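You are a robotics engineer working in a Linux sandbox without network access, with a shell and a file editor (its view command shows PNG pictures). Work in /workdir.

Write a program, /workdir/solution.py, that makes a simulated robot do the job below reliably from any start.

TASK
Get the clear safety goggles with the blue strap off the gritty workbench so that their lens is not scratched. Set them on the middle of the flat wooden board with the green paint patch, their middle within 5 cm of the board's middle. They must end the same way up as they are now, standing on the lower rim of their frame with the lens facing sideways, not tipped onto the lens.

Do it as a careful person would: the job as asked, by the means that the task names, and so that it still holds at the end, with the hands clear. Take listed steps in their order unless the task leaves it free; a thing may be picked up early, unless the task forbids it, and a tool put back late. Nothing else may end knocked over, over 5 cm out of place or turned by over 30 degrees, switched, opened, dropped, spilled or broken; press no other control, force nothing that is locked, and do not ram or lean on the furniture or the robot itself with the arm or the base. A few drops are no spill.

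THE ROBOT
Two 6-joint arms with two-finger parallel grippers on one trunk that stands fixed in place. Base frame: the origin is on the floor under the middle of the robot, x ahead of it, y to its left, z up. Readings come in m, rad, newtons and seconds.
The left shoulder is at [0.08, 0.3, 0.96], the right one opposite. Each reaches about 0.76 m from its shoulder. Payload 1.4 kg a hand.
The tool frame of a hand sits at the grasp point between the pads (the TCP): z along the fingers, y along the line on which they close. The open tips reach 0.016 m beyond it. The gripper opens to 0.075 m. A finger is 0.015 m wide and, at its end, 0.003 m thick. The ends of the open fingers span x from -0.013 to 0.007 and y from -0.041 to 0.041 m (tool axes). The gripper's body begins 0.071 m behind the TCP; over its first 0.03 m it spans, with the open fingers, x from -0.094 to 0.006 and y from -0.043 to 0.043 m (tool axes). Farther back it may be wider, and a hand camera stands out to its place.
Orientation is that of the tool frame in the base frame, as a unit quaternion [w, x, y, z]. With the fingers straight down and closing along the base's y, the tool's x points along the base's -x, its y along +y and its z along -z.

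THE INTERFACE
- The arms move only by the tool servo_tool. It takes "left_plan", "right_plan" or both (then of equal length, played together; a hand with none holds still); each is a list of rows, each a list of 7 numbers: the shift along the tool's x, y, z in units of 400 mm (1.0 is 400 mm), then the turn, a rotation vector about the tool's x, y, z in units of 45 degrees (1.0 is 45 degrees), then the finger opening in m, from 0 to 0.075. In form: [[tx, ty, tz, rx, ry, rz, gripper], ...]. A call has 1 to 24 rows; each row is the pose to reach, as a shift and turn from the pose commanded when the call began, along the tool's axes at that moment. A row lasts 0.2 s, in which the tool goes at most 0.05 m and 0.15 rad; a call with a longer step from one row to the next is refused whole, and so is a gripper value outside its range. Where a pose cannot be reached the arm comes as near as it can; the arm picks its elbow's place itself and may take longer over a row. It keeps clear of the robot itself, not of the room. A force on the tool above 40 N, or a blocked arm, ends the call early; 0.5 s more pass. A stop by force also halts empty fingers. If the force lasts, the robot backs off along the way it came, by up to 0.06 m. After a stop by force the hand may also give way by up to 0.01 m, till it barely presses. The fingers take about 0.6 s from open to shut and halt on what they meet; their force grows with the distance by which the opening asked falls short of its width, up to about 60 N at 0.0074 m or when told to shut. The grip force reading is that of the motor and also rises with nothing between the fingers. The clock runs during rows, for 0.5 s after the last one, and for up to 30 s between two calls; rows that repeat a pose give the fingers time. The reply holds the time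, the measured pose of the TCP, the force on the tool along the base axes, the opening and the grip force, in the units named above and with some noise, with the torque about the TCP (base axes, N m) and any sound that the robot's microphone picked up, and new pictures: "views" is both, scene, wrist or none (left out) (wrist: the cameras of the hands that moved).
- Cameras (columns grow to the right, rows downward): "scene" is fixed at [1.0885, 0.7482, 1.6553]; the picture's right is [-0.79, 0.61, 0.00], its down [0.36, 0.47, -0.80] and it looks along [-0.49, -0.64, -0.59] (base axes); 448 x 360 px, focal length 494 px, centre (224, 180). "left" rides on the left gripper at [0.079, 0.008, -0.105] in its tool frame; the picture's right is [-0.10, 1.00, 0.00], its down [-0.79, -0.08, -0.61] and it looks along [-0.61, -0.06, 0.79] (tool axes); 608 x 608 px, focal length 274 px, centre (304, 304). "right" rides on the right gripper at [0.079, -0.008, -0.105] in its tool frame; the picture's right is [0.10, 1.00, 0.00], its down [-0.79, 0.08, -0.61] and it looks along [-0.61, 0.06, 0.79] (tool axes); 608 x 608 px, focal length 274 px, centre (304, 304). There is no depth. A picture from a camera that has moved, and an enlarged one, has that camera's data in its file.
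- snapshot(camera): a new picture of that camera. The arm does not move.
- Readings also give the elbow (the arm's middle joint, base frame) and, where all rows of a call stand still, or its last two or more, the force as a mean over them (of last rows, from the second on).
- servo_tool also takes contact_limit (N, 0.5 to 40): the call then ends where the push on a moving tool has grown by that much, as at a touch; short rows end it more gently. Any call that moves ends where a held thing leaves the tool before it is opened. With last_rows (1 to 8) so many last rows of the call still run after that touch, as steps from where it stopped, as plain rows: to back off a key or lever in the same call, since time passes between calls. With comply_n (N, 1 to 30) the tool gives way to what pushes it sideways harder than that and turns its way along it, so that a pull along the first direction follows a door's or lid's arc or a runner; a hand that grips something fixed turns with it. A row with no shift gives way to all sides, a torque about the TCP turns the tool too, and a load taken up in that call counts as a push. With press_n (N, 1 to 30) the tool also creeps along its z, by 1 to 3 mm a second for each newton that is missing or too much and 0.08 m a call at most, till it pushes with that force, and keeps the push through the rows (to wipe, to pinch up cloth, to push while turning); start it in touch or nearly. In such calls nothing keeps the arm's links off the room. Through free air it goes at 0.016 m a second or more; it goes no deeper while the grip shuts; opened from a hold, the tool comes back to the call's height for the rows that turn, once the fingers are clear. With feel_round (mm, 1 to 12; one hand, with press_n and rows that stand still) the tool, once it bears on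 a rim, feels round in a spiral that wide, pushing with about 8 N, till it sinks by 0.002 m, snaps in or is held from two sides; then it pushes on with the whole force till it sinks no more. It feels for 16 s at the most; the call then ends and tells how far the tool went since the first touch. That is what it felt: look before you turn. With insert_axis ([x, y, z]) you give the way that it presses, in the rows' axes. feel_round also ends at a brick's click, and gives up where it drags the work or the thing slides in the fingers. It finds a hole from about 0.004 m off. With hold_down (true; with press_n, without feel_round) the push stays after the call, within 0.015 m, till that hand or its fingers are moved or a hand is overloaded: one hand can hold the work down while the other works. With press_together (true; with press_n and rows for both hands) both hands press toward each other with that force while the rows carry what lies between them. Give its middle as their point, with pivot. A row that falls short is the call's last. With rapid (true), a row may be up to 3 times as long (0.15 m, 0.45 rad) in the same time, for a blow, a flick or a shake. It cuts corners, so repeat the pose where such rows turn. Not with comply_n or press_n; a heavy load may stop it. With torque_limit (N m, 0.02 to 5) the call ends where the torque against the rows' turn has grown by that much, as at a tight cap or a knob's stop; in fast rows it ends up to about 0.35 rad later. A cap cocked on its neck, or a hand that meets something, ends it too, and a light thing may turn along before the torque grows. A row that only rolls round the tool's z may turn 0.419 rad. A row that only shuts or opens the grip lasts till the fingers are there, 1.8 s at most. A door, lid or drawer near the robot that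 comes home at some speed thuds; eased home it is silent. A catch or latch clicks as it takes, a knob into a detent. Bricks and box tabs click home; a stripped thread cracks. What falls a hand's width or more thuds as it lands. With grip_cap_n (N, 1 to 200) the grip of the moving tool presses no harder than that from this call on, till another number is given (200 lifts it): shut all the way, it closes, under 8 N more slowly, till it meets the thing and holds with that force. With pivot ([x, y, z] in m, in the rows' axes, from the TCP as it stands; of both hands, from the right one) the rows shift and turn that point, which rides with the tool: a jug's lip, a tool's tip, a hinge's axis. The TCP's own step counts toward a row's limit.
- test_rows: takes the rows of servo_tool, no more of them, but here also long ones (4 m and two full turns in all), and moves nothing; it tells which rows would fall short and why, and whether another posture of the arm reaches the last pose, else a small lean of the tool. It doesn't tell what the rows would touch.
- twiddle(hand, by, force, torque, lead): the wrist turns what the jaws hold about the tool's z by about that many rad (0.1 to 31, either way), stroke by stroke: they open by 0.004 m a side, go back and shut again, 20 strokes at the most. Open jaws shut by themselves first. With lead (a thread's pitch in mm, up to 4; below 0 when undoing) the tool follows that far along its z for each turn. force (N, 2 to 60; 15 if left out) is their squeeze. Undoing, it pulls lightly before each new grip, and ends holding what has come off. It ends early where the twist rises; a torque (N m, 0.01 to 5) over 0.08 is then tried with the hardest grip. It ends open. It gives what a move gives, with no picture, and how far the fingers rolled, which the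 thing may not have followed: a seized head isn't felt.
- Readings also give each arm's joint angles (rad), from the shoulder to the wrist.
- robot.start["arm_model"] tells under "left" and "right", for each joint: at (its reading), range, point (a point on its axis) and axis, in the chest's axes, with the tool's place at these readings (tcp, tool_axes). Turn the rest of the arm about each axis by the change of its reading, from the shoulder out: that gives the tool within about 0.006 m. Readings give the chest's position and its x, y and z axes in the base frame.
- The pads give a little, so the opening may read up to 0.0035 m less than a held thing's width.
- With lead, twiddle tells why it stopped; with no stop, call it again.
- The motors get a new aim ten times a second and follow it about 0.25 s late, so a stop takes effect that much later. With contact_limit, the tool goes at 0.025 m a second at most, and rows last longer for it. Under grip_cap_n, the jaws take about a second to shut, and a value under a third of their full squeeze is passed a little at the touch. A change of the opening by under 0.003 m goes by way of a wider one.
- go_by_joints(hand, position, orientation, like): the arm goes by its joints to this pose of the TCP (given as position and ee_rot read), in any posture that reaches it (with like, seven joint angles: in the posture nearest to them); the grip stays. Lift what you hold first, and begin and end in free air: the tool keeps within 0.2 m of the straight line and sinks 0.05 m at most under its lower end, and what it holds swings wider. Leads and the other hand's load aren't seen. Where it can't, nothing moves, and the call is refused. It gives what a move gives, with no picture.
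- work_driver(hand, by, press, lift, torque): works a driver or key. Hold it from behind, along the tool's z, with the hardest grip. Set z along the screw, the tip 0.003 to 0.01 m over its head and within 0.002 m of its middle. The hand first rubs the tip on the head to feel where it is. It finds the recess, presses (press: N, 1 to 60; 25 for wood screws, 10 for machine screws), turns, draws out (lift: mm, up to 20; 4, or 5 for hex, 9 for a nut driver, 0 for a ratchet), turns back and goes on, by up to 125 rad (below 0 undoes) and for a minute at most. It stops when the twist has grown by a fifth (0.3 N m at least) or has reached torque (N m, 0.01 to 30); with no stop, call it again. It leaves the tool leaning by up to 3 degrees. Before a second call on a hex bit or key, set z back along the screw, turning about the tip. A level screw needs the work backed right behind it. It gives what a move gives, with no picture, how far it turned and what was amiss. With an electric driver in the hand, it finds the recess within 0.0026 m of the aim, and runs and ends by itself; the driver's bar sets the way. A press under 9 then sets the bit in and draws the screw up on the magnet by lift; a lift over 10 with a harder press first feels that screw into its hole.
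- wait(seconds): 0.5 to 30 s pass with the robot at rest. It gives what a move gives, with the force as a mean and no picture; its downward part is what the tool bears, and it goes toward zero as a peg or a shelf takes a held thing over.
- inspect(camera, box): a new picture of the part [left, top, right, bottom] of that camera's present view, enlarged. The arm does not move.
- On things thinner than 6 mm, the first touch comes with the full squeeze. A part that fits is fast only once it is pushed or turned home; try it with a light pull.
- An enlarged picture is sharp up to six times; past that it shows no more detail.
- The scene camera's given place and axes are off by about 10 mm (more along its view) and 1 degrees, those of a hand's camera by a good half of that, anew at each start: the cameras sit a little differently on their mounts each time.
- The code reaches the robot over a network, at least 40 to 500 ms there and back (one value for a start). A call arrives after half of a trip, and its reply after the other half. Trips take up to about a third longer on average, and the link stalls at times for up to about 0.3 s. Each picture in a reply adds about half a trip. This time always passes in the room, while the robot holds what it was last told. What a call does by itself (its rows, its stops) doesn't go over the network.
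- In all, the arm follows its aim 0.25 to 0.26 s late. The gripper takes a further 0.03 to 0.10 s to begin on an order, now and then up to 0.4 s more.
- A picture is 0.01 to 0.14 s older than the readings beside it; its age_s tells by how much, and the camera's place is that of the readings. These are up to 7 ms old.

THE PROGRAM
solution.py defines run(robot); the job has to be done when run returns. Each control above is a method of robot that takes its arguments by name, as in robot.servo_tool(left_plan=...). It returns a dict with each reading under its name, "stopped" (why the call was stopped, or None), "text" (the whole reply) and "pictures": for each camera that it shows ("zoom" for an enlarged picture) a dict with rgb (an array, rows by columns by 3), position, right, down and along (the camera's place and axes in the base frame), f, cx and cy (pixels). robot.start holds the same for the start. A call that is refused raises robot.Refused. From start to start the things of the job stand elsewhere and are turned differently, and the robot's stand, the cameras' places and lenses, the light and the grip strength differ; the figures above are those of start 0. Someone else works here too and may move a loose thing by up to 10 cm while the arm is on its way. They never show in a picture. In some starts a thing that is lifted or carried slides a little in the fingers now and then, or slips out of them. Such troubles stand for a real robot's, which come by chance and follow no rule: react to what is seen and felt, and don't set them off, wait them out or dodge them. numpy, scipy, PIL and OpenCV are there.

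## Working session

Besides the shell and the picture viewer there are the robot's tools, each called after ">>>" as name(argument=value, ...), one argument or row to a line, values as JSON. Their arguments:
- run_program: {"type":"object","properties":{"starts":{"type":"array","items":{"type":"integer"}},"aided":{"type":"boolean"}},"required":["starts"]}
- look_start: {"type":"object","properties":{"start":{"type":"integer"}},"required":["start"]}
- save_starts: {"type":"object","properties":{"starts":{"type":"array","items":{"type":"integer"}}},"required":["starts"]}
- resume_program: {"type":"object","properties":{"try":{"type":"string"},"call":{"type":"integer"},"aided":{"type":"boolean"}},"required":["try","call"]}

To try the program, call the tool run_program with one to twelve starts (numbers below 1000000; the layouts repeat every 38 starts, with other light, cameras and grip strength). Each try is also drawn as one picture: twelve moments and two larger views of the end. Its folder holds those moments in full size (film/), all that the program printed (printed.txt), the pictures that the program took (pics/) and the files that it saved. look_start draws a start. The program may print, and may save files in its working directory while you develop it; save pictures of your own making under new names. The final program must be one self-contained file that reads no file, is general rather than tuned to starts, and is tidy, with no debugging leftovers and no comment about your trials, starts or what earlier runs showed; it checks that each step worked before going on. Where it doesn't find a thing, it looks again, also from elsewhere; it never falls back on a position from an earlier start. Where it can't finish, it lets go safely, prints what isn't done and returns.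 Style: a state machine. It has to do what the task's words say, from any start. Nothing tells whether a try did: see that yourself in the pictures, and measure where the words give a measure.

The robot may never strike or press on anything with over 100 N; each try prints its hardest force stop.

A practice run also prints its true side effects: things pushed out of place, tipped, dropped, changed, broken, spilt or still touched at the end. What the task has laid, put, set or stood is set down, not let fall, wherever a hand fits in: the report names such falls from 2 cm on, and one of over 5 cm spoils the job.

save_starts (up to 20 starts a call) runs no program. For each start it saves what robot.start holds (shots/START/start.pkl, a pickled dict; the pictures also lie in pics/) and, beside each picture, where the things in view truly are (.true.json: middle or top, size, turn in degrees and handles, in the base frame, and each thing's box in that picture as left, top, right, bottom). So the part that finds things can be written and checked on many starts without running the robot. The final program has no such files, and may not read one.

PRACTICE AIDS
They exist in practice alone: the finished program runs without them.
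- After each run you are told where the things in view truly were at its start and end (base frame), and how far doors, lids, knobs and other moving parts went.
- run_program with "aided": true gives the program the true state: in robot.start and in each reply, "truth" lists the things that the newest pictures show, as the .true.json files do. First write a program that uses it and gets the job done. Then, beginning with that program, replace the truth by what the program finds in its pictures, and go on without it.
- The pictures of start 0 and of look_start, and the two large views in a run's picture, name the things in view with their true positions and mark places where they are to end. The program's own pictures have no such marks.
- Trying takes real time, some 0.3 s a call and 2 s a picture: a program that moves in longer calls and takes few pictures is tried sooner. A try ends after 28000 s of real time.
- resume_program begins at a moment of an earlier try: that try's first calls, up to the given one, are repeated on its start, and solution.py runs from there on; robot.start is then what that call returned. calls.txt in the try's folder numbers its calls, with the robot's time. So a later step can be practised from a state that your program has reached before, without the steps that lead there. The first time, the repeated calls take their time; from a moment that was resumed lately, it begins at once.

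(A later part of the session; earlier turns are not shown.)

```bash
cd /workdir && cmp solution.py dev/final_v2.py && echo same && wc -l solution.py && ls runs | tail -15 && cat runs/023_start248/printed.txt && echo ---- && cat runs/023_start253/printed.txt
```

```text
same
1345 solution.py
022_start218
022_start219
022_start220
023_start221
023_start222
023_start223
023_start225
023_start226
023_start227
023_start228
023_start229
023_start238
023_start242
023_start248
023_start253
CARRY was cut short: stopped in row 9 (right hand): the held thing left the tool; the commanded pose is now the measured one
CARRY was cut short: stopped in row 11 (right hand): the held thing left the tool; the commanded pose is now the measured one
Done: the goggles stand on the middle of the board.
----
LIFT was cut short: stopped in row 1 (left hand): the held thing left the tool; the commanded pose is now the measured one
The way back was cut short: the right arm is at the end of its reach
Done: the goggles stand on the middle of the board.
```

View /workdir/runs/023_start248/film.png

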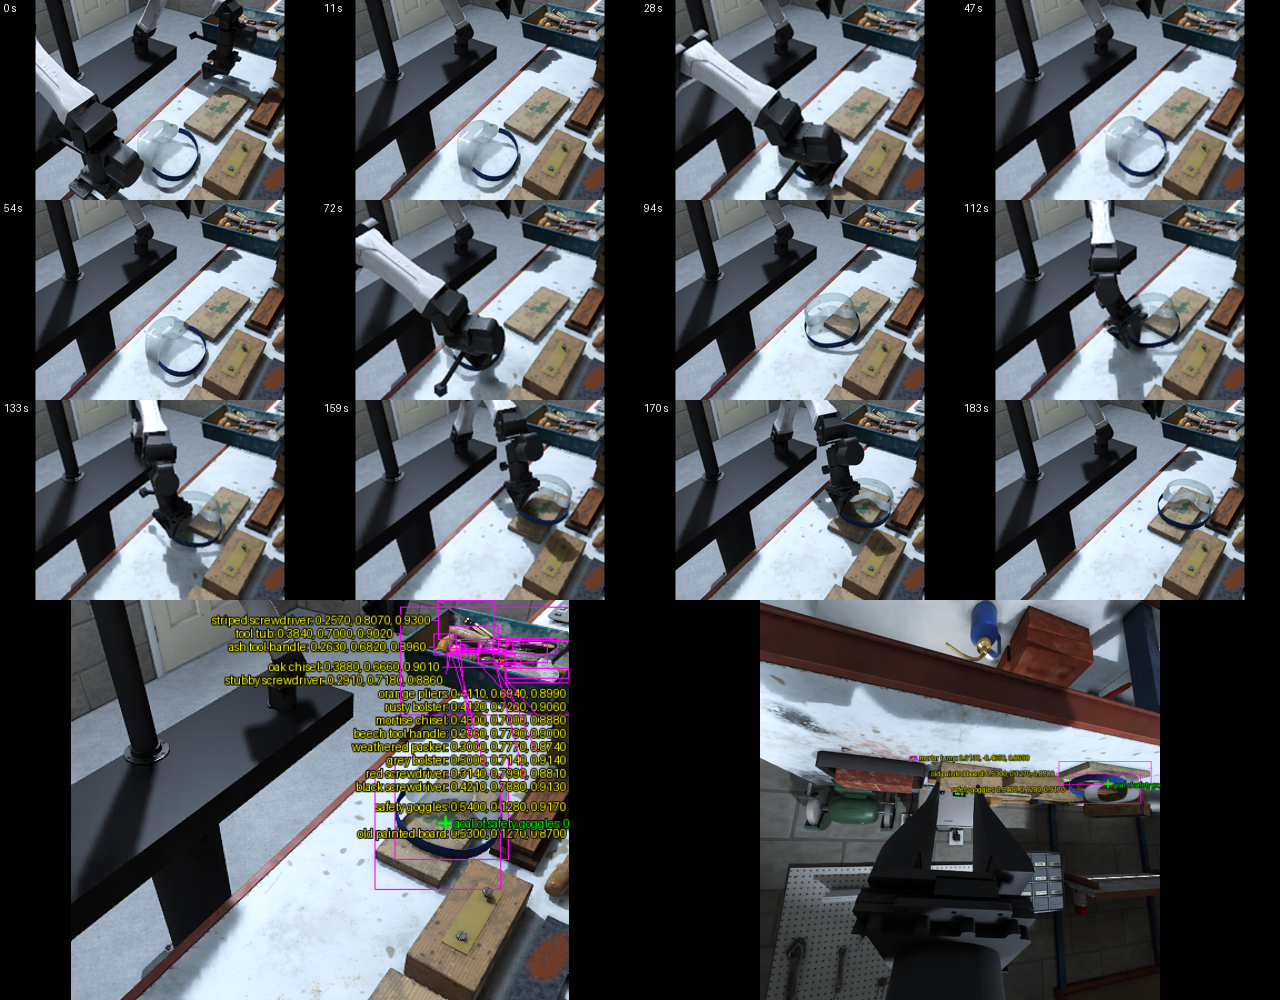

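View /workdir/runs/023_start253/film.png

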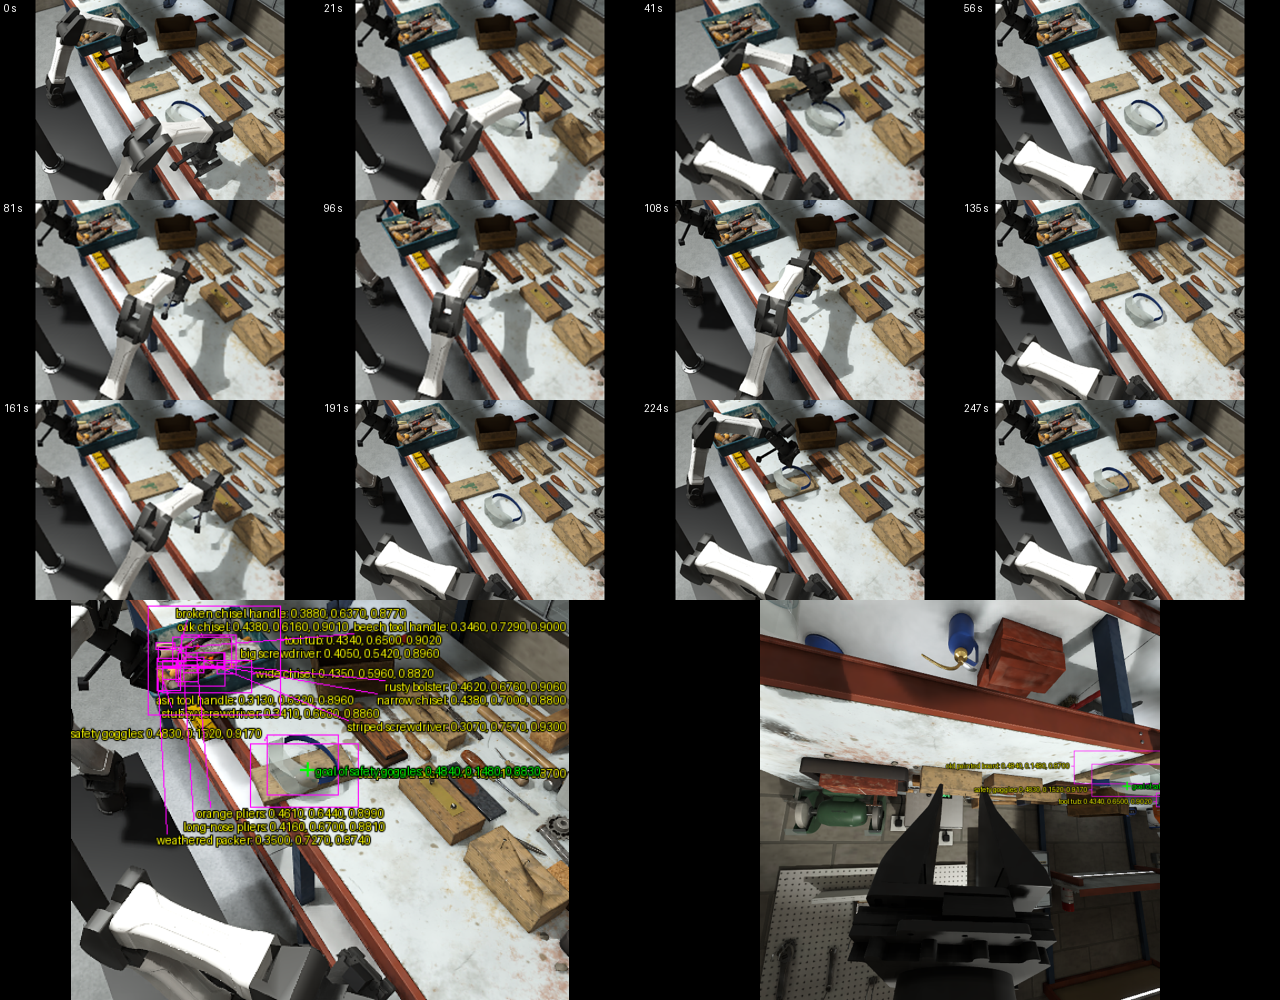

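```bash
cd /workdir && sed -n 1,480p solution.py
```

```text
"""Stands the safety goggles on the middle of the painted board.

The goggles are only ever held by their strap, kept upright and carried just
clear of the bench, so nothing touches the lens. The arms are soft and their
readings are off by some degrees, so pictures guide every step: the hand's
camera leads the fingers to the strap and watches it for slips, and goggles and
board are measured against each other in one picture before and after the
set-down. Where no single arm reaches from the goggles to the board, or the
strap slides toward the fingertips, the goggles are stood down on the way and
taken up anew.
"""

from collections import Counter
from copy import copy
from dataclasses import dataclass, replace
from enum import Enum, auto
from itertools import product

import cv2
import numpy as np
from scipy.interpolate import CubicSpline
from scipy.ndimage import maximum_filter, uniform_filter1d
from scipy.optimize import linprog
from scipy.spatial import ConvexHull
from scipy.spatial.transform import Rotation

# ---------------------------------------------------------------------------
# Poses (4 x 4 matrices, base frame unless said otherwise)
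# ---------------------------------------------------------------------------

UP = np.array([0.0, 0.0, 1.0])
DEG = np.pi / 180


def pose(position=(0, 0, 0), rotation=np.eye(3)):
    result = np.eye(4)
    result[:3, :3], result[:3, 3] = rotation, position
    return result


def turn(vector):
    return Rotation.from_rotvec(vector).as_matrix()


def turn_between(start, end):
    """Rotation vector that takes the orientation of `start` to that of `end`."""
    return Rotation.from_matrix(end[:3, :3] @ start[:3, :3].T).as_rotvec()


def level_pose(x, y, z, yaw):
    return pose((x, y, z), turn(UP * yaw))


def nudged(frame, change):
    """`frame` shifted by change[:3] and turned about its origin by change[3:]."""
    return pose(frame[:3, 3] + change[:3], turn(change[3:]) @ frame[:3, :3])


def shifted(frame, shift):
    return pose(frame[:3, 3] + shift, frame[:3, :3])


def transform(frame, points):
    return points @ frame[:3, :3].T + frame[:3, 3]


def yaw_of(frame):
    return np.arctan2(frame[1, 0] - frame[0, 1], frame[0, 0] + frame[1, 1])


def tilt_of(frame):
    return np.arccos(np.clip(frame[2, 2], -1, 1))


def levelled(frame, height):
    return level_pose(*frame[:2, 3], height, yaw_of(frame))


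def swung(frame, pivot, vector):
    """`frame` turned by the rotation vector about the point `pivot`."""
    return pose(pivot, turn(vector)) @ shifted(frame, -pivot)


def gap(one, other):
    """Distance and angle between two poses."""
    return (np.linalg.norm(one[:3, 3] - other[:3, 3]),
            np.linalg.norm(turn_between(one, other)))


def tool_pose(position, heading, lean):
    """Fingers down, then leant by `lean` toward `heading`; they close level."""
    down = np.diag([-1.0, 1.0, -1.0])
    return pose(position, turn(UP * heading) @ turn([0, -lean, 0]) @ down)


def unit(vectors):
    return vectors / (np.linalg.norm(vectors, axis=-1, keepdims=True) + 1e-12)


# ---------------------------------------------------------------------------
# Pictures
# ---------------------------------------------------------------------------

BENCH_TOP = 0.86
SEARCH_X, SEARCH_Y, CELL = (0.12, 0.92), (-0.64, 0.64), 0.004


def ramp(values, low, high):
    return np.clip((values - low) / (high - low), 0, 1)


def white_balanced(rgb):
    """The picture with its near-grey pixels made grey on average."""
    image = rgb.astype(np.float32)
    pixels = image[::3, ::3].reshape(-1, 3)
    pixels = pixels[(pixels.min(1) > 60) & (pixels.max(1) < 245)]
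    cast = np.ones(3, np.float32)
    for tolerance in (0.3, 0.15, 0.1):
        plain = pixels / cast
        grey = pixels[np.ptp(plain, axis=1) < tolerance * plain.max(1)]
        if len(grey) > 100:
            cast = np.median(grey / grey.mean(1, keepdims=True), axis=0)
    return np.minimum(image / cast, 255 / cast.max())


def sample(image, pixels):
    """Interpolated values at a (rows, columns, 2) array of pixels; 0 outside."""
    at = np.clip(pixels - 0.5, -10, 2000).astype(np.float32)
    return cv2.remap(image, at[..., 0], at[..., 1], cv2.INTER_LINEAR)


class Picture:
    """A picture sorted into colours, with its camera.

    `mount` is the pose of what carries the camera (the tool, or the camera
    itself) and `slack` how far off that pose may be: three shifts, three turns.
    """

    def __init__(self, shot, mount, slack, offset=np.zeros(3)):
        axes = Rotation.from_matrix(np.c_[shot["right"], shot["down"], shot["along"]])
        camera = pose(shot["position"] + mount[:3, :3] @ offset, axes.as_matrix())
        self.mount, self.slack = mount, np.asarray(slack)
        self.on_mount = np.linalg.inv(mount) @ camera
        self.f, self.centre = shot["f"], np.array([shot["cx"], shot["cy"]])
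        self.size = np.array(shot["rgb"].shape[1::-1])
        self.image = cv2.GaussianBlur(white_balanced(shot["rgb"]), (0, 0), 0.7)
        red, green, blue = cv2.split(self.image)
        total = red + green + blue + 15
        self.blue = ramp((blue - np.maximum(red, green)) / (blue + red + 12), 0.12, 0.26)
        self.paint = ramp((green - red) / total, -0.005, 0.02) * ramp((green - blue) / total, -0.01, 0.005)
        self.wood = (ramp((red - blue) / total, 0.03, 0.07)
                     * ramp((2.5 * (green - blue) - (red - green)) / total, -0.03, 0.01))
        self.dark = ramp(-total, -220, -160) * (1 - self.blue) * (1 - self.wood)

    def camera(self, mount=None):
        return (self.mount if mount is None else mount) @ self.on_mount

    def project(self, points, mount=None):
        """Pixels and depths of points; those behind the camera land far outside."""
        seen = transform(np.linalg.inv(self.camera(mount)), points)
        depth = np.maximum(seen[..., 2], 1e-3)
        pixels = self.centre + self.f * seen[..., :2] / depth[..., None]
        return np.where(depth[..., None] > 0.01, np.clip(pixels, -5000, 5000), -5000), depth

    def shows(self, pixels, border=0):
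        return ((pixels > border) & (pixels < self.size - border)).all(-1)

    def at_height(self, place, height):
        """The pose moved along its line of sight to that height."""
        ray = (place - self.camera())[:3, 3]
        return shifted(place, ray * (height - place[2, 3]) / ray[2])

    def from_above(self, image, height):
        """`image` mapped on to the search grid at that height."""
        x, y = np.meshgrid(np.arange(*SEARCH_X, CELL), np.arange(*SEARCH_Y, CELL), indexing="ij")
        return sample(image, self.project(np.dstack([x, y, np.full_like(x, height)]))[0])

    def without(self, goggles, mount=None):
        """This picture with what lies behind the goggles at that place marked as hidden."""
        frame = self.painted([self.project(transform(goggles, GOGGLES.frame), mount)[0]])
        result = copy(self)
        result.dark = np.maximum(np.maximum(self.dark, frame), cv2.dilate(self.blue, np.ones((5, 5), np.uint8)))
        return result

    def fixed_at(self, mount):
        """This picture with its camera's mount known to be at that pose."""
        result = copy(self)
        result.mount, result.slack = mount, np.zeros(6)
        return result

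    def painted(self, outlines):
        """Mask of convex outlines given in pixels."""
        mask = np.zeros(self.size[::-1], np.uint8)
        for outline in outlines:
            if outline.min() > -5000:
                corners = cv2.convexHull(np.round((outline - 0.5) * 16).astype(np.int32))
                cv2.fillConvexPoly(mask, corners, 1, shift=4)
        return mask > 0


# ---------------------------------------------------------------------------
# The two things
# ---------------------------------------------------------------------------

class Goggles:
    """The goggles, recognised by their stiff blue strap.

    The origin lies under their middle on what they stand on; the lens faces -y.
    Places on the strap go by their angle from its back, about that origin.
    """

    name = "goggles"
    END = 1.66
    RADII = [0.0748, 0.0765, 0.0803, 0.0833, 0.0847, 0.0817, 0.0766]
    BAND = 0.0205
    REACH = 0.089
    WEIGHT_AT = (0.0, -0.025)
    RING_MIDDLE, RING_AXIS = np.array([0.0, 0.003, 0.038]), np.array([0.0, 0.32, 0.95])
    feet = np.array([(-0.043, -0.04, 0), (0.043, -0.04, 0), (0, 0.079, 0)])     # the rim's two lobes and the strap
    rim = feet[:2].mean(0)
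    yaws = np.arange(0, 360, 6) * DEG

    def __init__(self):
        knots = np.linspace(-self.END, self.END, 2 * len(self.RADII) - 1)
        self.radius = CubicSpline(knots, self.RADII[:0:-1] + self.RADII)
        self.line = self.strap(np.linspace(-self.END, self.END, 61))
        half = [(0, -0.042, 0.074), (0, -0.079, 0.076), (0.04, -0.073, 0.074), (0.066, -0.056, 0.068),
                (0.082, -0.04, 0.04), (0.056, -0.022, 0.069), (0.077, -0.006, 0.05), (0.075, -0.008, 0.018),
                (0.052, -0.025, 0.0), (0.045, -0.067, 0.0), (0.073, -0.048, 0.012), (0, -0.079, 0.02)]
        self.frame = np.r_[half, np.multiply(half, (-1, 1, 1))]
        self.walls = ConvexHull(self.frame).equations

    def strap(self, angle):
        """The middle of the band at these angles."""
        x, y = self.radius(angle) * np.sin(angle), self.radius(angle) * np.cos(angle)
        back = y / 0.08
        return np.stack([x, y + 0.003, 0.0363 - 0.0286 * back + 0.0125 * back * (1 - back)], -1)

    def in_sight(self, eye, points):
        """Which of these points the frame does not hide from `eye`."""
        normals, offsets = self.walls[:, :3], self.walls[:, 3]
        closing = (points - eye) @ normals.T + 1e-12
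        crossing = -(normals @ eye + offsets) / closing
        enters = np.where(closing < 0, crossing, -np.inf).max(1)
        leaves = np.where(closing > 0, crossing, np.inf).min(1)
        return (enters >= np.minimum(leaves, 0.98)) | (leaves < 0)

    def colour(self, picture):
        return picture.blue

    def probes(self, picture):
        """Pairs of a picture and weighted points that tell a match in the search."""
        band = self.line[::2]
        clear = np.r_[band[::3] * [0.6, 0.6, 1], band[::3] * [1.35, 1.35, 1]]
        thick = cv2.dilate(picture.blue, np.ones((3, 3), np.uint8))
        return [(thick, band, 1 / len(band)), (picture.blue, clear, -0.8 / len(clear))]

    def edges(self, eye):
        """Points on the outline, the outline's direction there, and points inside."""
        along = unit(np.gradient(self.line, axis=0))
        half = UP * self.BAND / 2
        tips = [(self.line[i] + s * half, UP, self.line[j] + s * half)
                for i, j in ((0, 2), (-1, -3)) for s in np.linspace(-0.7, 0.7, 6)]
        tip, tip_along, tip_inside = map(np.array, zip(*tips))
        return (np.r_[self.line + half, self.line - half, tip], np.r_[along, along, tip_along],
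                np.r_[self.line, self.line, tip_inside])

    def match(self, picture, place, mount, _outline):
        """How well the blue in the picture agrees with the strap at this place, and if enough of it shows."""
        half = UP * self.BAND / 2
        (top, depth), (foot, _) = (picture.project(transform(place, self.line + h), mount) for h in (half, -half))
        band = picture.painted(np.stack([top[:-1], top[1:], foot[1:], foot[:-1]], 1))
        behind_frame = picture.painted([picture.project(transform(place, self.frame), mount)[0]])
        blue = picture.blue > 0.5
        margin = int(min(0.002 * picture.f / np.median(depth) + 1.3, 8))
        kernel = np.ones((2 * margin + 1,) * 2, np.uint8)
        near_band, near_blue = (cv2.dilate(m.astype(np.uint8), kernel) > 0 for m in (band, blue))
        labels = cv2.connectedComponents(near_blue.astype(np.uint8))[1]
        touched = blue & np.isin(labels, labels[band & blue])
        agreed = (touched & near_band).sum()
        surplus = (touched & ~near_band).sum()
        lacking = (band & ~near_blue & ~behind_frame & (picture.dark < 0.5)).sum()
        share_seen = (band & blue).sum() / (band.sum() + 1)
        return agreed / (agreed + surplus + lacking + 20), min(1, share_seen / 0.3)


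class Board:
    """The painted board; the origin lies under its middle, its length along y."""

    name = "board"
    HALF = np.array([0.055, 0.12, 0.0])
    THICK = 0.02
    yaws = np.arange(0, 180, 5) * DEG

    def __init__(self):
        def grid(xs, ys):
            return np.array([(x, y, self.THICK) for x in xs for y in ys])

        self.face = grid(np.linspace(-0.048, 0.048, 4), np.linspace(-0.112, 0.112, 9))
        self.patch = grid(np.linspace(-0.02, 0.02, 5), np.linspace(-0.03, 0.03, 7))
        self.around = np.r_[grid((-0.075, 0.075), np.linspace(-0.11, 0.11, 8)),
                            grid(np.linspace(-0.045, 0.045, 5), (-0.14, 0.14))]

    def distance(self, place, points):
        """How far outside the board's outline these points lie, seen from above."""
        local = transform(np.linalg.inv(place), points)[..., :2]
        return np.linalg.norm(np.maximum(abs(local) - self.HALF[:2], 0), axis=-1)

    def in_sight(self, eye, points):
        return np.ones(len(points), bool)

    def colour(self, picture):
        return np.maximum(picture.wood, picture.paint)

    def probes(self, picture):
        return [(self.colour(picture), self.face, 1 / len(self.face)),
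                (picture.wood, self.around, -0.7 / len(self.around)),
                (picture.paint, self.patch, 0.5 / len(self.patch))]

    def edges(self, eye):
        """The outline seen from `eye`: the foot of the near sides, the top of the far ones."""
        points, along, inside = [], [], []
        for out in np.array([(1, 0, 0), (-1, 0, 0), (0, 1, 0), (0, -1, 0)], float):
            way = np.cross(UP, out)
            half = abs(way) @ self.HALF - 0.007
            near = (eye - out * self.HALF) @ out > 0
            for step in np.linspace(-half, half, 24):
                top = out * self.HALF + way * step + UP * self.THICK
                points.append(top - UP * (self.THICK - 0.001 if near else 0.001))
                along.append(way)
                inside.append(top - out * 0.02)
        return np.array(points), np.array(along), np.array(inside)

    def match(self, picture, place, mount, outline):
        """How well the picture agrees with wood at this place, and whether the paint patch shows.

        `outline` is the share of the outline in view that lies on an edge in the picture.
        """
        def seen(image, points):
            """The share of the points in view that have this colour, and the share in view."""
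            pixels = picture.project(transform(place, points), mount)[0]
            open_view = picture.shows(pixels) * (1 - sample(picture.dark, pixels[None])[0])
            return (sample(image, pixels[None])[0] * open_view).sum() / (open_view.sum() + 0.01), open_view.mean()

        wood, face_in_view = seen(self.colour(picture), self.face)
        paint, patch_in_view = seen(picture.paint, self.patch)
        painted = max(ramp(paint * max(patch_in_view, 0.5), 0, 0.12), 0.8 * ramp(-patch_in_view, -0.7, -0.4))
        return wood * ramp(face_in_view, 0, 0.25) * ramp(outline, 0.3, 0.9), 0.4 + 0.6 * painted


GOGGLES, BOARD = Goggles(), Board()


def at_rest(goggles, board):
    """The pose in which the goggles come to rest at their place: on the bench, on the board or on both."""
    level = levelled(goggles, BENCH_TOP)
    underside = np.r_[GOGGLES.feet[:2], GOGGLES.line - UP * GOGGLES.BAND / 2]
    ground = BOARD.THICK * (BOARD.distance(board, transform(level, underside)) < 0.004)
    rise = np.c_[underside[:, :2], np.ones(len(underside))]
    lowest = linprog([*GOGGLES.WEIGHT_AT, 1], -rise, np.maximum(underside[:, 2], 0) - ground, bounds=(None, None))
    slope_x, slope_y, height = lowest.x
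    return level @ pose(UP * height, turn([slope_y, -slope_x, 0]))


# ---------------------------------------------------------------------------
# Finding things in pictures
# ---------------------------------------------------------------------------

CERTAIN, SURE, LIKELY = 0.9, 0.8, 0.55

# A spread tells how far a thing may be from a guess: each column is one way in
# which it may be off, as a shift and a turn.
STANDING = np.diag([0.02, 0.02, 0.001, 0.5 * DEG, 0.5 * DEG, 8 * DEG])
HANGING = np.diag([0.02, 0.02, 0.002, 2 * DEG, 2 * DEG, 8 * DEG])
LOOSE = np.diag([0.015, 0.015, 0.008, 6 * DEG, 6 * DEG, 8 * DEG])
LEANING_HEIGHT = BENCH_TOP + 0.7 * BOARD.THICK


def between_fingers(tool, place):
    """The spread of goggles that may slide in the grip and swing about the line on which it closes."""
    shifts = tool[:3, :3] * [0.006, 0.002, 0.006]
    turns = tool[:3, :3] * [3 * DEG, 8 * DEG, 3 * DEG]
    return np.block([[shifts, np.cross(turns.T, (place - tool)[:3, 3]).T], [np.zeros((3, 3)), turns]])


@dataclass
class Sighting:
    place: np.ndarray       # the thing's pose
    mount: np.ndarray       # the pose of the camera's mount that goes with it
    agreement: float        # of the picture with what should show there, up to 1
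    evidence: float         # whether enough shows to know the thing by, up to 1

    @property
    def match(self):
        return self.agreement * self.evidence

    @property
    def relative(self):
        return np.linalg.inv(self.mount) @ self.place

    def discounted(self, factor):
        return replace(self, evidence=factor * self.evidence)


def best_of(sightings):
    return max(sightings, key=lambda sighting: sighting.match, default=None)


def guesses(thing, picture, height, count):
    """The level poses at this height that suit the picture best, on a coarse grid."""
    pad = 40
    layers = []
    for image, points, weight in thing.probes(picture):
        levels = np.round(points[:, 2] / 0.005) * 0.005
        for level in np.unique(levels):
            layer = np.pad(picture.from_above(image, height + level) * weight, pad)
            layers.append((layer.astype(np.float32), points[levels == level]))
    rows, columns = np.array(layers[0][0].shape) - 2 * pad
    score = np.zeros((len(thing.yaws), rows, columns), np.float32)
    for plane, yaw in zip(score, thing.yaws):
        for layer, points in layers:
            for i, j in np.round((points @ turn(UP * yaw).T)[:, :2] / CELL).astype(int) + pad:
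                plane += layer[i:i + rows, j:j + columns]
    peaks = np.argwhere((score >= maximum_filter(score, (5, 7, 7), mode="wrap")) & (score > 0.2))
    found = []
    for k, i, j in peaks[np.argsort(-score[tuple(peaks.T)])][:20 * count]:
        place = level_pose(SEARCH_X[0] + i * CELL, SEARCH_Y[0] + j * CELL, height, thing.yaws[k])
        if all(np.any(np.array(gap(place, other)) > (0.02, 10 * DEG)) for other in found):
            found.append(place)
    return found[:count]


def seek_edges(picture, colour, pixels, normals, reach, width):
    """How far along each normal the colour ends, whether it clearly does, and whether that is in view."""
    steps = np.arange(-reach - 5, reach + 5.1, 0.5)
    line = pixels[:, None] + normals[:, None] * steps[None, :, None]
    inside = uniform_filter1d(sample(colour, line), 5, axis=1)
    drop = np.roll(inside, 4, axis=1) - np.roll(inside, -4, axis=1)
    rough = np.argmax(np.where(abs(steps) <= reach, drop * (1 - 0.4 * abs(steps) / reach), -1), axis=1)
    rows = np.arange(len(pixels))
    change = np.linalg.norm(np.gradient(sample(picture.image, line), axis=1), axis=2)
    weight = change ** 4 * (abs(steps[None] - steps[rough, None]) <= 2) + 1e-9 * (steps == steps[rough, None])
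    found = (weight * steps).sum(1) / weight.sum(1)
    within, beyond = (line[rows, np.clip(rough + side, 0, len(steps) - 1)] for side in (-8, 8))
    clear = drop[rows, rough] > 0.45
    covered_within, covered_beyond = sample(picture.dark, np.array([within, beyond])) > 0.5
    return found, clear, picture.shows(beyond, 3) & (width > 1) & ~covered_beyond & (clear | ~covered_within)


def fit(thing, picture, guess, spread, reach=0.016):
    """Fits the thing's outline, moving it within its spread and the camera within its slack."""
    colour = thing.colour(picture)
    freedom = np.block([[spread, np.zeros((6, 6))], [np.zeros((6, 6)), np.diag(picture.slack)]])
    used = np.zeros(12)
    place, carrier = guess, picture.mount
    for stage in range(12):
        camera = picture.camera(carrier)
        eye = transform(np.linalg.inv(place), camera[:3, 3])
        local, along, inner = thing.edges(eye)
        points = transform(place, local)
        pixels, depth = picture.project(points, carrier)
        way = unit(picture.project(transform(place, local + 0.001 * along), carrier)[0] - pixels)
        normals = np.c_[-way[:, 1], way[:, 0]]
        width = ((pixels - picture.project(transform(place, inner), carrier)[0]) * normals).sum(1)
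        normals *= np.sign(width)[:, None]
        scale = picture.f / np.maximum(depth, 0.08)
        span = max(0.003, reach * 0.75 ** stage)
        error, clear, in_view = seek_edges(picture, colour, pixels, normals,
                                           np.clip(round(span * np.median(scale)), 3, 60), abs(width))
        in_view &= thing.in_sight(eye, local)
        clear &= in_view
        rays = (pixels - picture.centre) / picture.f
        slope = np.c_[normals, -(normals * rays).sum(1)] @ camera[:3, :3].T * (picture.f / depth)[:, None]
        jacobian = np.c_[slope, np.cross(points - place[:3, 3], slope),
                         -slope, -np.cross(points - carrier[:3, 3], slope)] @ freedom
        step = np.zeros(12)
        for _ in range(3):
            misfit = (error - jacobian @ step) / (0.3 * span * scale + 0.3)
            weight = clear / (1 + misfit ** 2) ** 2 / (0.5 * span * scale + 0.5) ** 2
            step = np.linalg.solve(jacobian.T @ (jacobian * weight[:, None]) + np.eye(12),
```

```bash
cd /workdir && sed -n 480,900p solution.py
```

```text
            step = np.linalg.solve(jacobian.T @ (jacobian * weight[:, None]) + np.eye(12),
                                   jacobian.T @ (weight * error) - used)
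        used += step
        change = freedom @ used
        place, carrier = nudged(guess, change[:6]), nudged(picture.mount, change[6:])
    return Sighting(place, carrier, *thing.match(picture, place, carrier, clear.sum() / max(in_view.sum(), 20)))


def search(thing, picture, spread=STANDING, height=BENCH_TOP):
    """Sightings of the thing anywhere on the bench, the best first."""
    found = [fit(thing, picture, guess, spread) for guess in guesses(thing, picture, height, 4)]
    return sorted(found, key=lambda sighting: -sighting.match)


def find_again(thing, picture, expected, spread):
    """The thing where it is expected or, if it has been moved, not far from there; else None."""
    there = fit(thing, picture, expected, spread, reach=0.025)
    if there.match > SURE:
        return there
    best = best_of([there] + [sighting for sighting in search(thing, picture, spread, expected[2, 3])
                              if gap(sighting.place, expected)[0] < 0.15])
    if best.match > max(LIKELY, there.match + 0.05):
        return best
    return there if there.match > LIKELY or (there.agreement > SURE and there.evidence > 0.4) else None


def or_leaning(picture, level):
    """This sighting of the goggles, or a better one in which they lean on the board's edge.

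    The strap is nearly round, so a lean looks much like a turn, and turns of the
    strap in itself are tried. With so much freedom a wrong pose matches more
    easily, so such a sighting counts for less.
    """
    if level.match > CERTAIN:
        return level
    place = fit(GOGGLES, picture, picture.at_height(level.place, LEANING_HEIGHT), LOOSE, reach=0.025).place
    middle, axis = transform(place, GOGGLES.RING_MIDDLE), place[:3, :3] @ GOGGLES.RING_AXIS
    leaning = best_of([fit(GOGGLES, picture, swung(place, middle, axis * angle * DEG), LOOSE)
                       for angle in (0, -12, 12, -24, 24, -36, 36, -48, 48)])
    return best_of([level, leaning.discounted(0.88)])


def find_held(picture, held):
    """The goggles' pose in tool axes from the picture of the hand that holds them, or None."""
    tool = picture.mount

    def fit_near(guess):
        return fit(GOGGLES, picture.fixed_at(tool), guess, between_fingers(tool, guess))

    found = []
    for angle, slide in product((0, -12, 12, -24, 24), (0, 0.01, 0.02)):
        found.append(fit_near(swung(shifted(tool @ held, -slide * UP), tool[:3, 3], tool[:3, 1] * angle * DEG)))
        if found[-1].agreement > 0.9 and found[-1].evidence > 0.4:
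            break
    best, before = best_of(found), tool @ held
    for _ in range(5):      # one fit follows a slide only part of the way
        if gap(best.place, before)[0] > 0.001:
            best, before = fit_near(best.place), best.place
    return best.relative if best.agreement > 0.7 else None


def find_both(picture, goggles, board, held):
    """Sightings of goggles and board near these poses, true to each other as they share a camera, or None."""
    first = find_again(GOGGLES, picture, goggles, HANGING)
    under = first and find_again(BOARD, picture.without(first.place, first.mount), board, STANDING)
    if under is None:
        return None
    picture = picture.fixed_at(under.mount)
    seen = picture.at_height(under.mount @ first.relative, goggles[2, 3])
    guess = pose(seen[:3, 3], turn(UP * (yaw_of(seen) - yaw_of(goggles))) @ goggles[:3, :3])
    over = fit(GOGGLES, picture, guess, HANGING)
    if not held:
        standing = fit(GOGGLES, picture, at_rest(over.place, under.place), HANGING, reach=0.025)
        over = or_leaning(picture, best_of([standing, over]))
    return over, under


# The outline of a finger as its hand's camera sees it, in tool axes with the fingers shut.
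FINGER_OUTLINE = np.array([(-0.032, 0, -0.0237), (-0.0093, 0, 0.0089), (-0.0012, 0, 0.0153), (0.0066, 0, 0.0148),
                           (0.006, 0.0028, 0.0166), (0.004, 0.0064, -0.0061), (0.002, 0.0178, -0.0311)])


def camera_offset(picture, opening):
    """Where a hand camera truly sits, from the outline of its dark fingers.

    Returns the shift from its given place in tool axes and the outline's contrast.
    """
    sides = np.diff(FINGER_OUTLINE, axis=0)
    steps = (np.arange(8)[:, None, None] + 0.5) / 8
    points = (FINGER_OUTLINE[:-1] + steps * sides).reshape(-1, 3) + [0, opening / 2, 0]
    along = np.tile(sides, (8, 1))
    points, along = np.r_[points, points * [1, -1, 1]], np.r_[along, along * [-1, 1, -1]]
    way = unit(picture.project(points + 0.01 * along, pose())[0] - picture.project(points, pose())[0])
    normals = np.c_[way[:, 1], -way[:, 0]]
    brightness = np.log(picture.image.max(2) + 10)
    best = np.zeros(3)
    for step, count, width in ((0.0015, 12, 3.0), (0.0004, 6, 1.2)):
        grid = np.arange(-count, count + 1) * step
        offsets = best + np.stack(np.meshgrid(grid, grid, grid), -1).reshape(-1, 3)
        pixels = picture.project(points - offsets[:, None], pose())[0]
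        contrast = np.clip(sample(brightness, pixels + width * normals)
                           - sample(brightness, pixels - width * normals), -0.3, 0.6).mean(1)
        best = offsets[np.argmax(contrast)]
    return best, contrast.max()


# ---------------------------------------------------------------------------
# The arms
# ---------------------------------------------------------------------------

BASES = {"left": np.array([0.06, 0.3, 0.96]), "right": np.array([0.06, -0.3, 0.96])}
UPPER_ARM, FOREARM, WRIST_LINK, FULL_STRETCH = 0.264, 0.2522, 0.074, 0.511
WRIST = np.array([-0.044, 0.0, -0.1665])
WIDE_OPEN = 0.075
ERROR_LIMITS = np.array([0.05, 0.05, 0.012] + [8 * DEG] * 3)    # how far a picture may put the tool from its reading


def wrapped(angle):
    return (angle + np.pi) % (2 * np.pi) - np.pi


def posture(hand, tools):
    """The six joint angles for tool poses, and how far the arm stretches for them."""
    x, y, z = (tools[..., :3, k] for k in range(3))
    wrist = tools[..., :3, 3] + tools[..., :3, :3] @ WRIST - BASES[hand]
    outward = unit(wrist * [1, 1, 0])
    pitch = np.pi - np.arctan2((z * outward).sum(-1), -z[..., 2])
    swing = np.arcsin(np.clip((z * np.cross(UP, outward)).sum(-1), -1, 1))
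    normal = np.sin(pitch)[..., None] * UP - np.cos(pitch)[..., None] * outward
    roll = np.arctan2((normal * y).sum(-1), -(normal * x).sum(-1))
    out = (wrist * outward).sum(-1) - 0.02 - WRIST_LINK * np.sin(pitch)
    high = wrist[..., 2] - WRIST_LINK * np.cos(pitch)
    bend = np.arccos(np.clip((out ** 2 + high ** 2 - UPPER_ARM ** 2 - FOREARM ** 2) / (2 * UPPER_ARM * FOREARM), -1, 1))
    shoulder = np.arctan2(out, high) - np.arctan2(FOREARM * np.sin(bend), UPPER_ARM + FOREARM * np.cos(bend))
    return (np.arctan2(outward[..., 1], outward[..., 0]), shoulder, bend,
            pitch - shoulder - bend - 0.24, swing, roll, np.hypot(out, high))


def leeway(hand, tools):
    """About how far (rad) the tool could turn from these poses before a joint is at its end."""
    base, shoulder, bend, pitch, swing, roll, stretch = posture(hand, tools)
    return np.min([1.7 - abs(base), shoulder + 0.9, (FULL_STRETCH - stretch) / 0.17, 2.6 - bend,
                   (1.536 - abs(pitch)) / 2, 1.2 - abs(swing), 2.06 - abs(roll)], axis=0)


def spin_between(hand, start, end):
    """The turn about the vertical from one tool pose to another that the wrist can make."""
    def unwound(tool):
        base = posture(hand, tool)[0]
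        return base + wrapped(np.arctan2(-tool[0, 1], tool[1, 1]) - base)

    return unwound(end) - unwound(start)


def path(hand, start, end, count, about=np.zeros(3)):
    """Tool poses from `start` to `end`; the point `about` (tool axes) goes straight."""
    spin = spin_between(hand, start, end)
    rest = Rotation.from_matrix((turn(UP * spin) @ start[:3, :3]).T @ end[:3, :3]).as_rotvec()
    share = np.arange(1, count + 1)[:, None] / count
    poses = np.tile(np.eye(4), (count, 1, 1))
    poses[:, :3, :3] = turn(share * UP * spin) @ start[:3, :3] @ turn(share * rest)
    poses[:, :3, 3] = ((1 - share) * transform(start, about) + share * transform(end, about)
                       - poses[:, :3, :3] @ about)
    return poses


class Stopped(Exception):
    """A move ended early."""


class Arm:
    """One arm: its readings, what it was told, and how far its true pose is off."""

    def __init__(self, robot, hand):
        self.robot, self.hand = robot, hand
        self.note(robot.start)
        self.aim = self.read
        self.grip = WIDE_OPEN
        self.forget()
        self.camera_offset, self.finger_contrast = np.zeros(3), 0.0

    def note(self, reply):
        w, x, y, z = reply[self.hand + "_ee_rot"]
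        self.read = pose(reply[self.hand + "_position"], Rotation.from_quat([x, y, z, w]).as_matrix())
        self.opening = reply[self.hand + "_opening"]

    @property
    def tool(self):
        """The best guess at the tool's true pose."""
        return nudged(self.read, self.error)

    def leeway(self, tools):
        """The joints' leeway where the tool truly is at these poses."""
        told = tools.copy()
        told[..., :3, :3] = turn(-self.error[3:]) @ tools[..., :3, :3]
        told[..., :3, 3] -= self.error[:3]
        return leeway(self.hand, told)

    def play(self, aims, **options):
        """Goes through these commanded poses and raises Stopped where a call ends early."""
        for first in range(0, len(aims), 24):
            part = aims[first:first + 24]
            steps = np.linalg.inv(self.aim) @ part
            rows = np.c_[steps[:, :3, 3] / 0.4, Rotation.from_matrix(steps[:, :3, :3]).as_rotvec() / (45 * DEG),
                         np.full(len(part), self.grip)]
            reply = self.robot.servo_tool(**{self.hand + "_plan": rows.tolist()}, **options)
            self.note(reply)
            fell_short = "out of reach" in reply["text"]
            self.aim = self.read if reply["stopped"] or fell_short else part[-1]
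            if reply["stopped"]:
                raise Stopped(reply["stopped"])
            if fell_short:
                distance, angle = gap(aims[-1], self.read)
                if distance > 0.02 or angle > 8 * DEG:
                    raise Stopped(f"the {self.hand} arm is at the end of its reach")
                return

    def go(self, target, speed=0.035, about=np.zeros(3), keep_lag=False):
        """Moves the tool to `target`; with keep_lag the soft joints' present lag is allowed for."""
        end = nudged(target, -self.error)
        if keep_lag:
            end = nudged(end, np.r_[self.aim[:3, 3] - self.read[:3, 3], turn_between(self.read, self.aim)])
        probe = [self.aim, *path(self.hand, self.aim, end, 8, about)]
        distance, angle = 8 * np.max([gap(a, b) for a, b in zip(probe, probe[1:])], axis=0)
        count = int(max(distance / speed, angle / (3.5 * speed))) + 1
        self.play(np.r_[path(self.hand, self.aim, end, count, about), [end]])

    def settle(self, target, tolerance=0.002, tries=2):
        """Works off what the soft joints left of the way to `target`."""
        for _ in range(tries):
            distance, angle = gap(self.tool, target)
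            if distance > tolerance or angle > 1.5 * DEG:
                self.go(target, speed=0.01, keep_lag=True)

    def sink(self, depth):
        """Goes slowly straight down, with no regard to where the tool has got to."""
        end = shifted(self.aim, -depth * UP)
        self.play(np.r_[path(self.hand, self.aim, end, int(depth / 0.003) + 1), [end]])

    def set_grip(self, opening):
        self.grip = opening
        self.play(np.array([self.aim] * 3))

    def place_camera(self, shot):
        """Places the hand's camera by the open fingers in its picture, till they have shown clearly."""
        if self.finger_contrast < 0.45 and self.opening > 0.03:
            offset, contrast = camera_offset(Picture(shot, self.read, np.ones(6)), self.opening)
            if contrast > max(self.finger_contrast, 0.25):
                self.camera_offset, self.finger_contrast = offset, contrast

    def picture(self, shot):
        picture = Picture(shot, self.read, [0.004] * 3 + [(1.5 if self.error_known else 4) * DEG] * 3,
                          self.camera_offset)
        picture.mount = self.tool
        return picture

    def learn(self, tool):
        """Takes over the tool's true pose as it was seen."""
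        error = np.r_[tool[:3, 3] - self.read[:3, 3], turn_between(self.read, tool)]
        self.error, self.error_known = np.clip(error, -ERROR_LIMITS, ERROR_LIMITS), True

    def forget(self):
        self.error, self.error_known = np.zeros(6), False


# ---------------------------------------------------------------------------
# Choosing a hand, a grip on the strap and a place to set the goggles down
# ---------------------------------------------------------------------------

BOARD_TOP = BENCH_TOP + BOARD.THICK
CARRY_HEIGHT = 0.038        # of the goggles' foot over the bench
HOVER_HEIGHT = 0.12         # of the tool over what the goggles stand on
TIP_CLEARANCE = 0.006       # of the fingertips over it, as they grip
LEAST_LEEWAY, AMPLE_LEEWAY = 0.03, 0.2
RELAY_COST = 0.08
HAND_CAMERA, CAMERA_AXIS = np.array([0.079, 0.0, -0.105]), np.array([-0.61, 0.0, 0.79])
HAND_CORNERS = np.array([(x, side * y, z) for side in (-1, 1) for x, y, z in (
    (0.0, 0.025, 0.016), (0.0, 0.04, -0.03), (-0.094, 0.043, -0.071), (0.1, 0.025, -0.105))])

# The board is little wider than the frame's lower rim. The more the goggles are
# turned to it (degrees), the farther off its middle they stand if the rim is to have room.
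SKEW_COSTS = {0: 0.004, 10: 0.0, 20: 0.006, 30: 0.022, 40: 0.036, 50: 0.05}
MOST_OFF_MIDDLE = 0.014


def poor_view(grip):
    """A cost for grips from which the hand's camera sees little of the strap, or sees it edge on."""
    eye = transform(grip, HAND_CAMERA)
    hidden = 1 - GOGGLES.in_sight(eye, GOGGLES.line + 0.005 * UP).mean()
    over_strap = (eye - GOGGLES.RING_MIDDLE) @ GOGGLES.RING_AXIS
    return 0.12 * ramp(hidden, 0.4, 0.8) + 0.05 * ramp(-over_strap, -0.03, -0.005)


def strap_grips():
    """Tool poses in the goggles' axes that pinch the strap and keep off the frame, with their costs."""
    grips, costs = [], []
    for angle in np.array([-74, -66, -57, -48, -38, -26, -13, 0, 13, 26, 38, 48, 57, 66, 74]) * DEG:
        for way in (-1, 1):
            point = GOGGLES.strap(angle)
            along = (GOGGLES.strap(angle + 0.01) - point) * way
            for lean in np.array([0, 9, 18, 26, 33, 40, 46]) * DEG:
                fingers_touch = way * angle > 50 * DEG + lean / 5
                body_touches = lean > 35 * DEG and -way * angle > 240 * DEG - 4.9 * lean
                if not (fingers_touch or body_touches):
                    height = max(point[2], 0.016 * np.cos(lean) + 0.007 * np.sin(lean) + TIP_CLEARANCE)
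                    grips.append(tool_pose((*point[:2], height), np.arctan2(along[1], along[0]), lean))
                    costs.append(0.04 * abs(abs(angle) - 42 * DEG) + 0.2 * lean ** 4 + poor_view(grips[-1]))
    return np.array(grips), np.array(costs)


GRIPS, GRIP_COSTS = strap_grips()


def carried(place):
    return levelled(place, BENCH_TOP + CARRY_HEIGHT)


def hovering(hand, tools, ground):
    """Tool poses over these at hover height, leant a little farther outward to spare reach."""
    outward = unit((tools[..., :3, 3] - BASES[hand]) * [1, 1, 0])
    extra = np.clip(42 * DEG - np.arcsin((tools[..., :3, 2] * outward).sum(-1, keepdims=True)), 0, 15 * DEG)
    vectors = extra * np.cross(outward, UP)
    result = tools.copy()
    result[..., :3, :3] = turn(vectors.reshape(-1, 3)).reshape(*vectors.shape, 3) @ tools[..., :3, :3]
    result[..., 2, 3] = ground + HOVER_HEIGHT
    return result


def facing(arm, position, point):
    """The tool pose at this position, well within reach, whose camera looks most straight at the point."""
    tools = np.array([tool_pose(position, heading, lean)
                      for heading in np.arange(-1.4, 1.5, 0.2) for lean in np.arange(0.3, 0.95, 0.1)])
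    toward = unit(point - (tools[:, :3, :3] @ HAND_CAMERA + position))
    straight = (tools[:, :3, :3] @ CAMERA_AXIS * toward).sum(1)
    return tools[np.argmax(straight + 10 * np.minimum(arm.leeway(tools), 0.12))]


@dataclass
class Move:
    """One pick and set-down, on the board's middle or at a stopover."""
    arm: Arm
    grip: np.ndarray
    place: np.ndarray
    ease: float = -np.inf   # at the hardest point of the way, when the move was chosen
    worth: float = 0.0

    @property
    def on_board(self):
        return self.place[2, 3] > BENCH_TOP + BOARD.THICK / 2


class Planner:
    """Weighs moves for the goggles and the board where they now lie.

    The bench is taken to be safe and free only from `front` to `back`, the strip
    in which the board lies and the goggles `stood`: before it is the edge,
    behind it the tools.
    """

    def __init__(self, arms, goggles, board, stood):
        self.arms, self.goggles, self.board = arms, goggles, board
        borne = GOGGLES.feet * [[1], [1], [0.75]]       # the strap's back may overhang
        self.front = min(transform(stood, borne)[:, 0].min(), board[0, 3] - 0.03)
        self.back = max(stood[0, 3] + GOGGLES.REACH, board[0, 3] + abs(board[0, :3]) @ BOARD.HALF)

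    def places_on_board(self, offsets, offset_cost):
        """Places along the board with the frame's lower rim well on it, and their costs."""
        places, costs = [], []
        for skew in range(-50, 51, 10):
            for along in offsets:
                for half_turn in (0, np.pi):
                    local = level_pose(0, along, BOARD.THICK, skew * DEG + half_turn)
                    local[0, 3] = -np.clip(transform(local, GOGGLES.rim)[0], -MOST_OFF_MIDDLE, MOST_OFF_MIDDLE)
                    places.append(self.board @ local)
                    costs.append(SKEW_COSTS[abs(skew)] + offset_cost * abs(along))
        return np.array(places), np.array(costs)

    def stopovers(self):
        """Places where the goggles can stand for a new grip, with their costs."""
        places, costs = map(list, self.places_on_board((-0.055, -0.035, 0.035, 0.055), 0.5))
        for y in np.linspace(self.goggles[1, 3], self.board[1, 3], 13):
            for yaw in np.arange(0, 360, 20) * DEG:
                for margin, cost in ((0.015, 0.04), (0.04, 0.0)):
                    x = self.front + margin - (GOGGLES.feet @ turn(UP * yaw).T)[:, 0].min()
                    if BOARD.distance(self.board, np.array([x, y, 0])) > GOGGLES.REACH + 0.02:
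                        places.append(level_pose(x, y, BENCH_TOP, yaw))
                        costs.append(cost + 2 * max(x + GOGGLES.REACH - self.back, 0))
        return np.array(places), np.array(costs)

    def ease(self, arm, places, grips):
        """How well the arm makes each grip at each place: with leeway, and clear of other things."""
        tools = places[:, None] @ grips[None]
        ground = places[:, None, 2, 3]
        raised = tools.copy()
        raised[..., 2, 3] += BENCH_TOP + CARRY_HEIGHT - ground
        room = np.minimum(arm.leeway(raised), arm.leeway(hovering(arm.hand, tools, ground)))
        corners = HAND_CORNERS @ tools[..., :3, :3].swapaxes(-1, -2) + tools[..., None, :3, 3]
        height = corners[..., 2] - BENCH_TOP
        among_tools = (corners[..., 0] - self.back) * (height < 0.085)
        at_board = (0.02 - BOARD.distance(self.board, corners)) * (height < BOARD.THICK)
        crowding = np.maximum(np.maximum(among_tools, 3 * at_board).max(-1), 0)
        return np.where(room > LEAST_LEEWAY, np.minimum(room, AMPLE_LEEWAY) - 4 * crowding, -np.inf)

    def ease_between(self, arm, grip, place):
        """The arm's least leeway while it carries the goggles to this place."""
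        way = path(arm.hand, carried(self.goggles) @ grip, carried(place) @ grip, 12, np.linalg.inv(grip)[:3, 3])
        room = arm.leeway(way).min()
        return room if room > LEAST_LEEWAY else -np.inf

    def best_move(self, options, holding=False):
        """The best Move among `options`, triples of an arm, its grips and their costs, or None."""
        targets, target_costs = self.places_on_board((-0.012, 0.0, 0.012), 1.5)
        stops, stop_costs = self.stopovers()
        from_stops = [np.minimum(self.ease(arm, stops, GRIPS),
                                 (self.ease(arm, targets, GRIPS) - target_costs[:, None]).max(0)) - GRIP_COSTS
                      for arm in self.arms]
        choices = [(targets, target_costs, np.full(len(targets), np.inf)),
                   (stops, stop_costs + RELAY_COST, np.max(from_stops, axis=(0, 2)))]
        moves = []
        for arm, grips, grip_costs in options:
            at_pick = AMPLE_LEEWAY if holding else self.ease(arm, self.goggles[None], grips)
```

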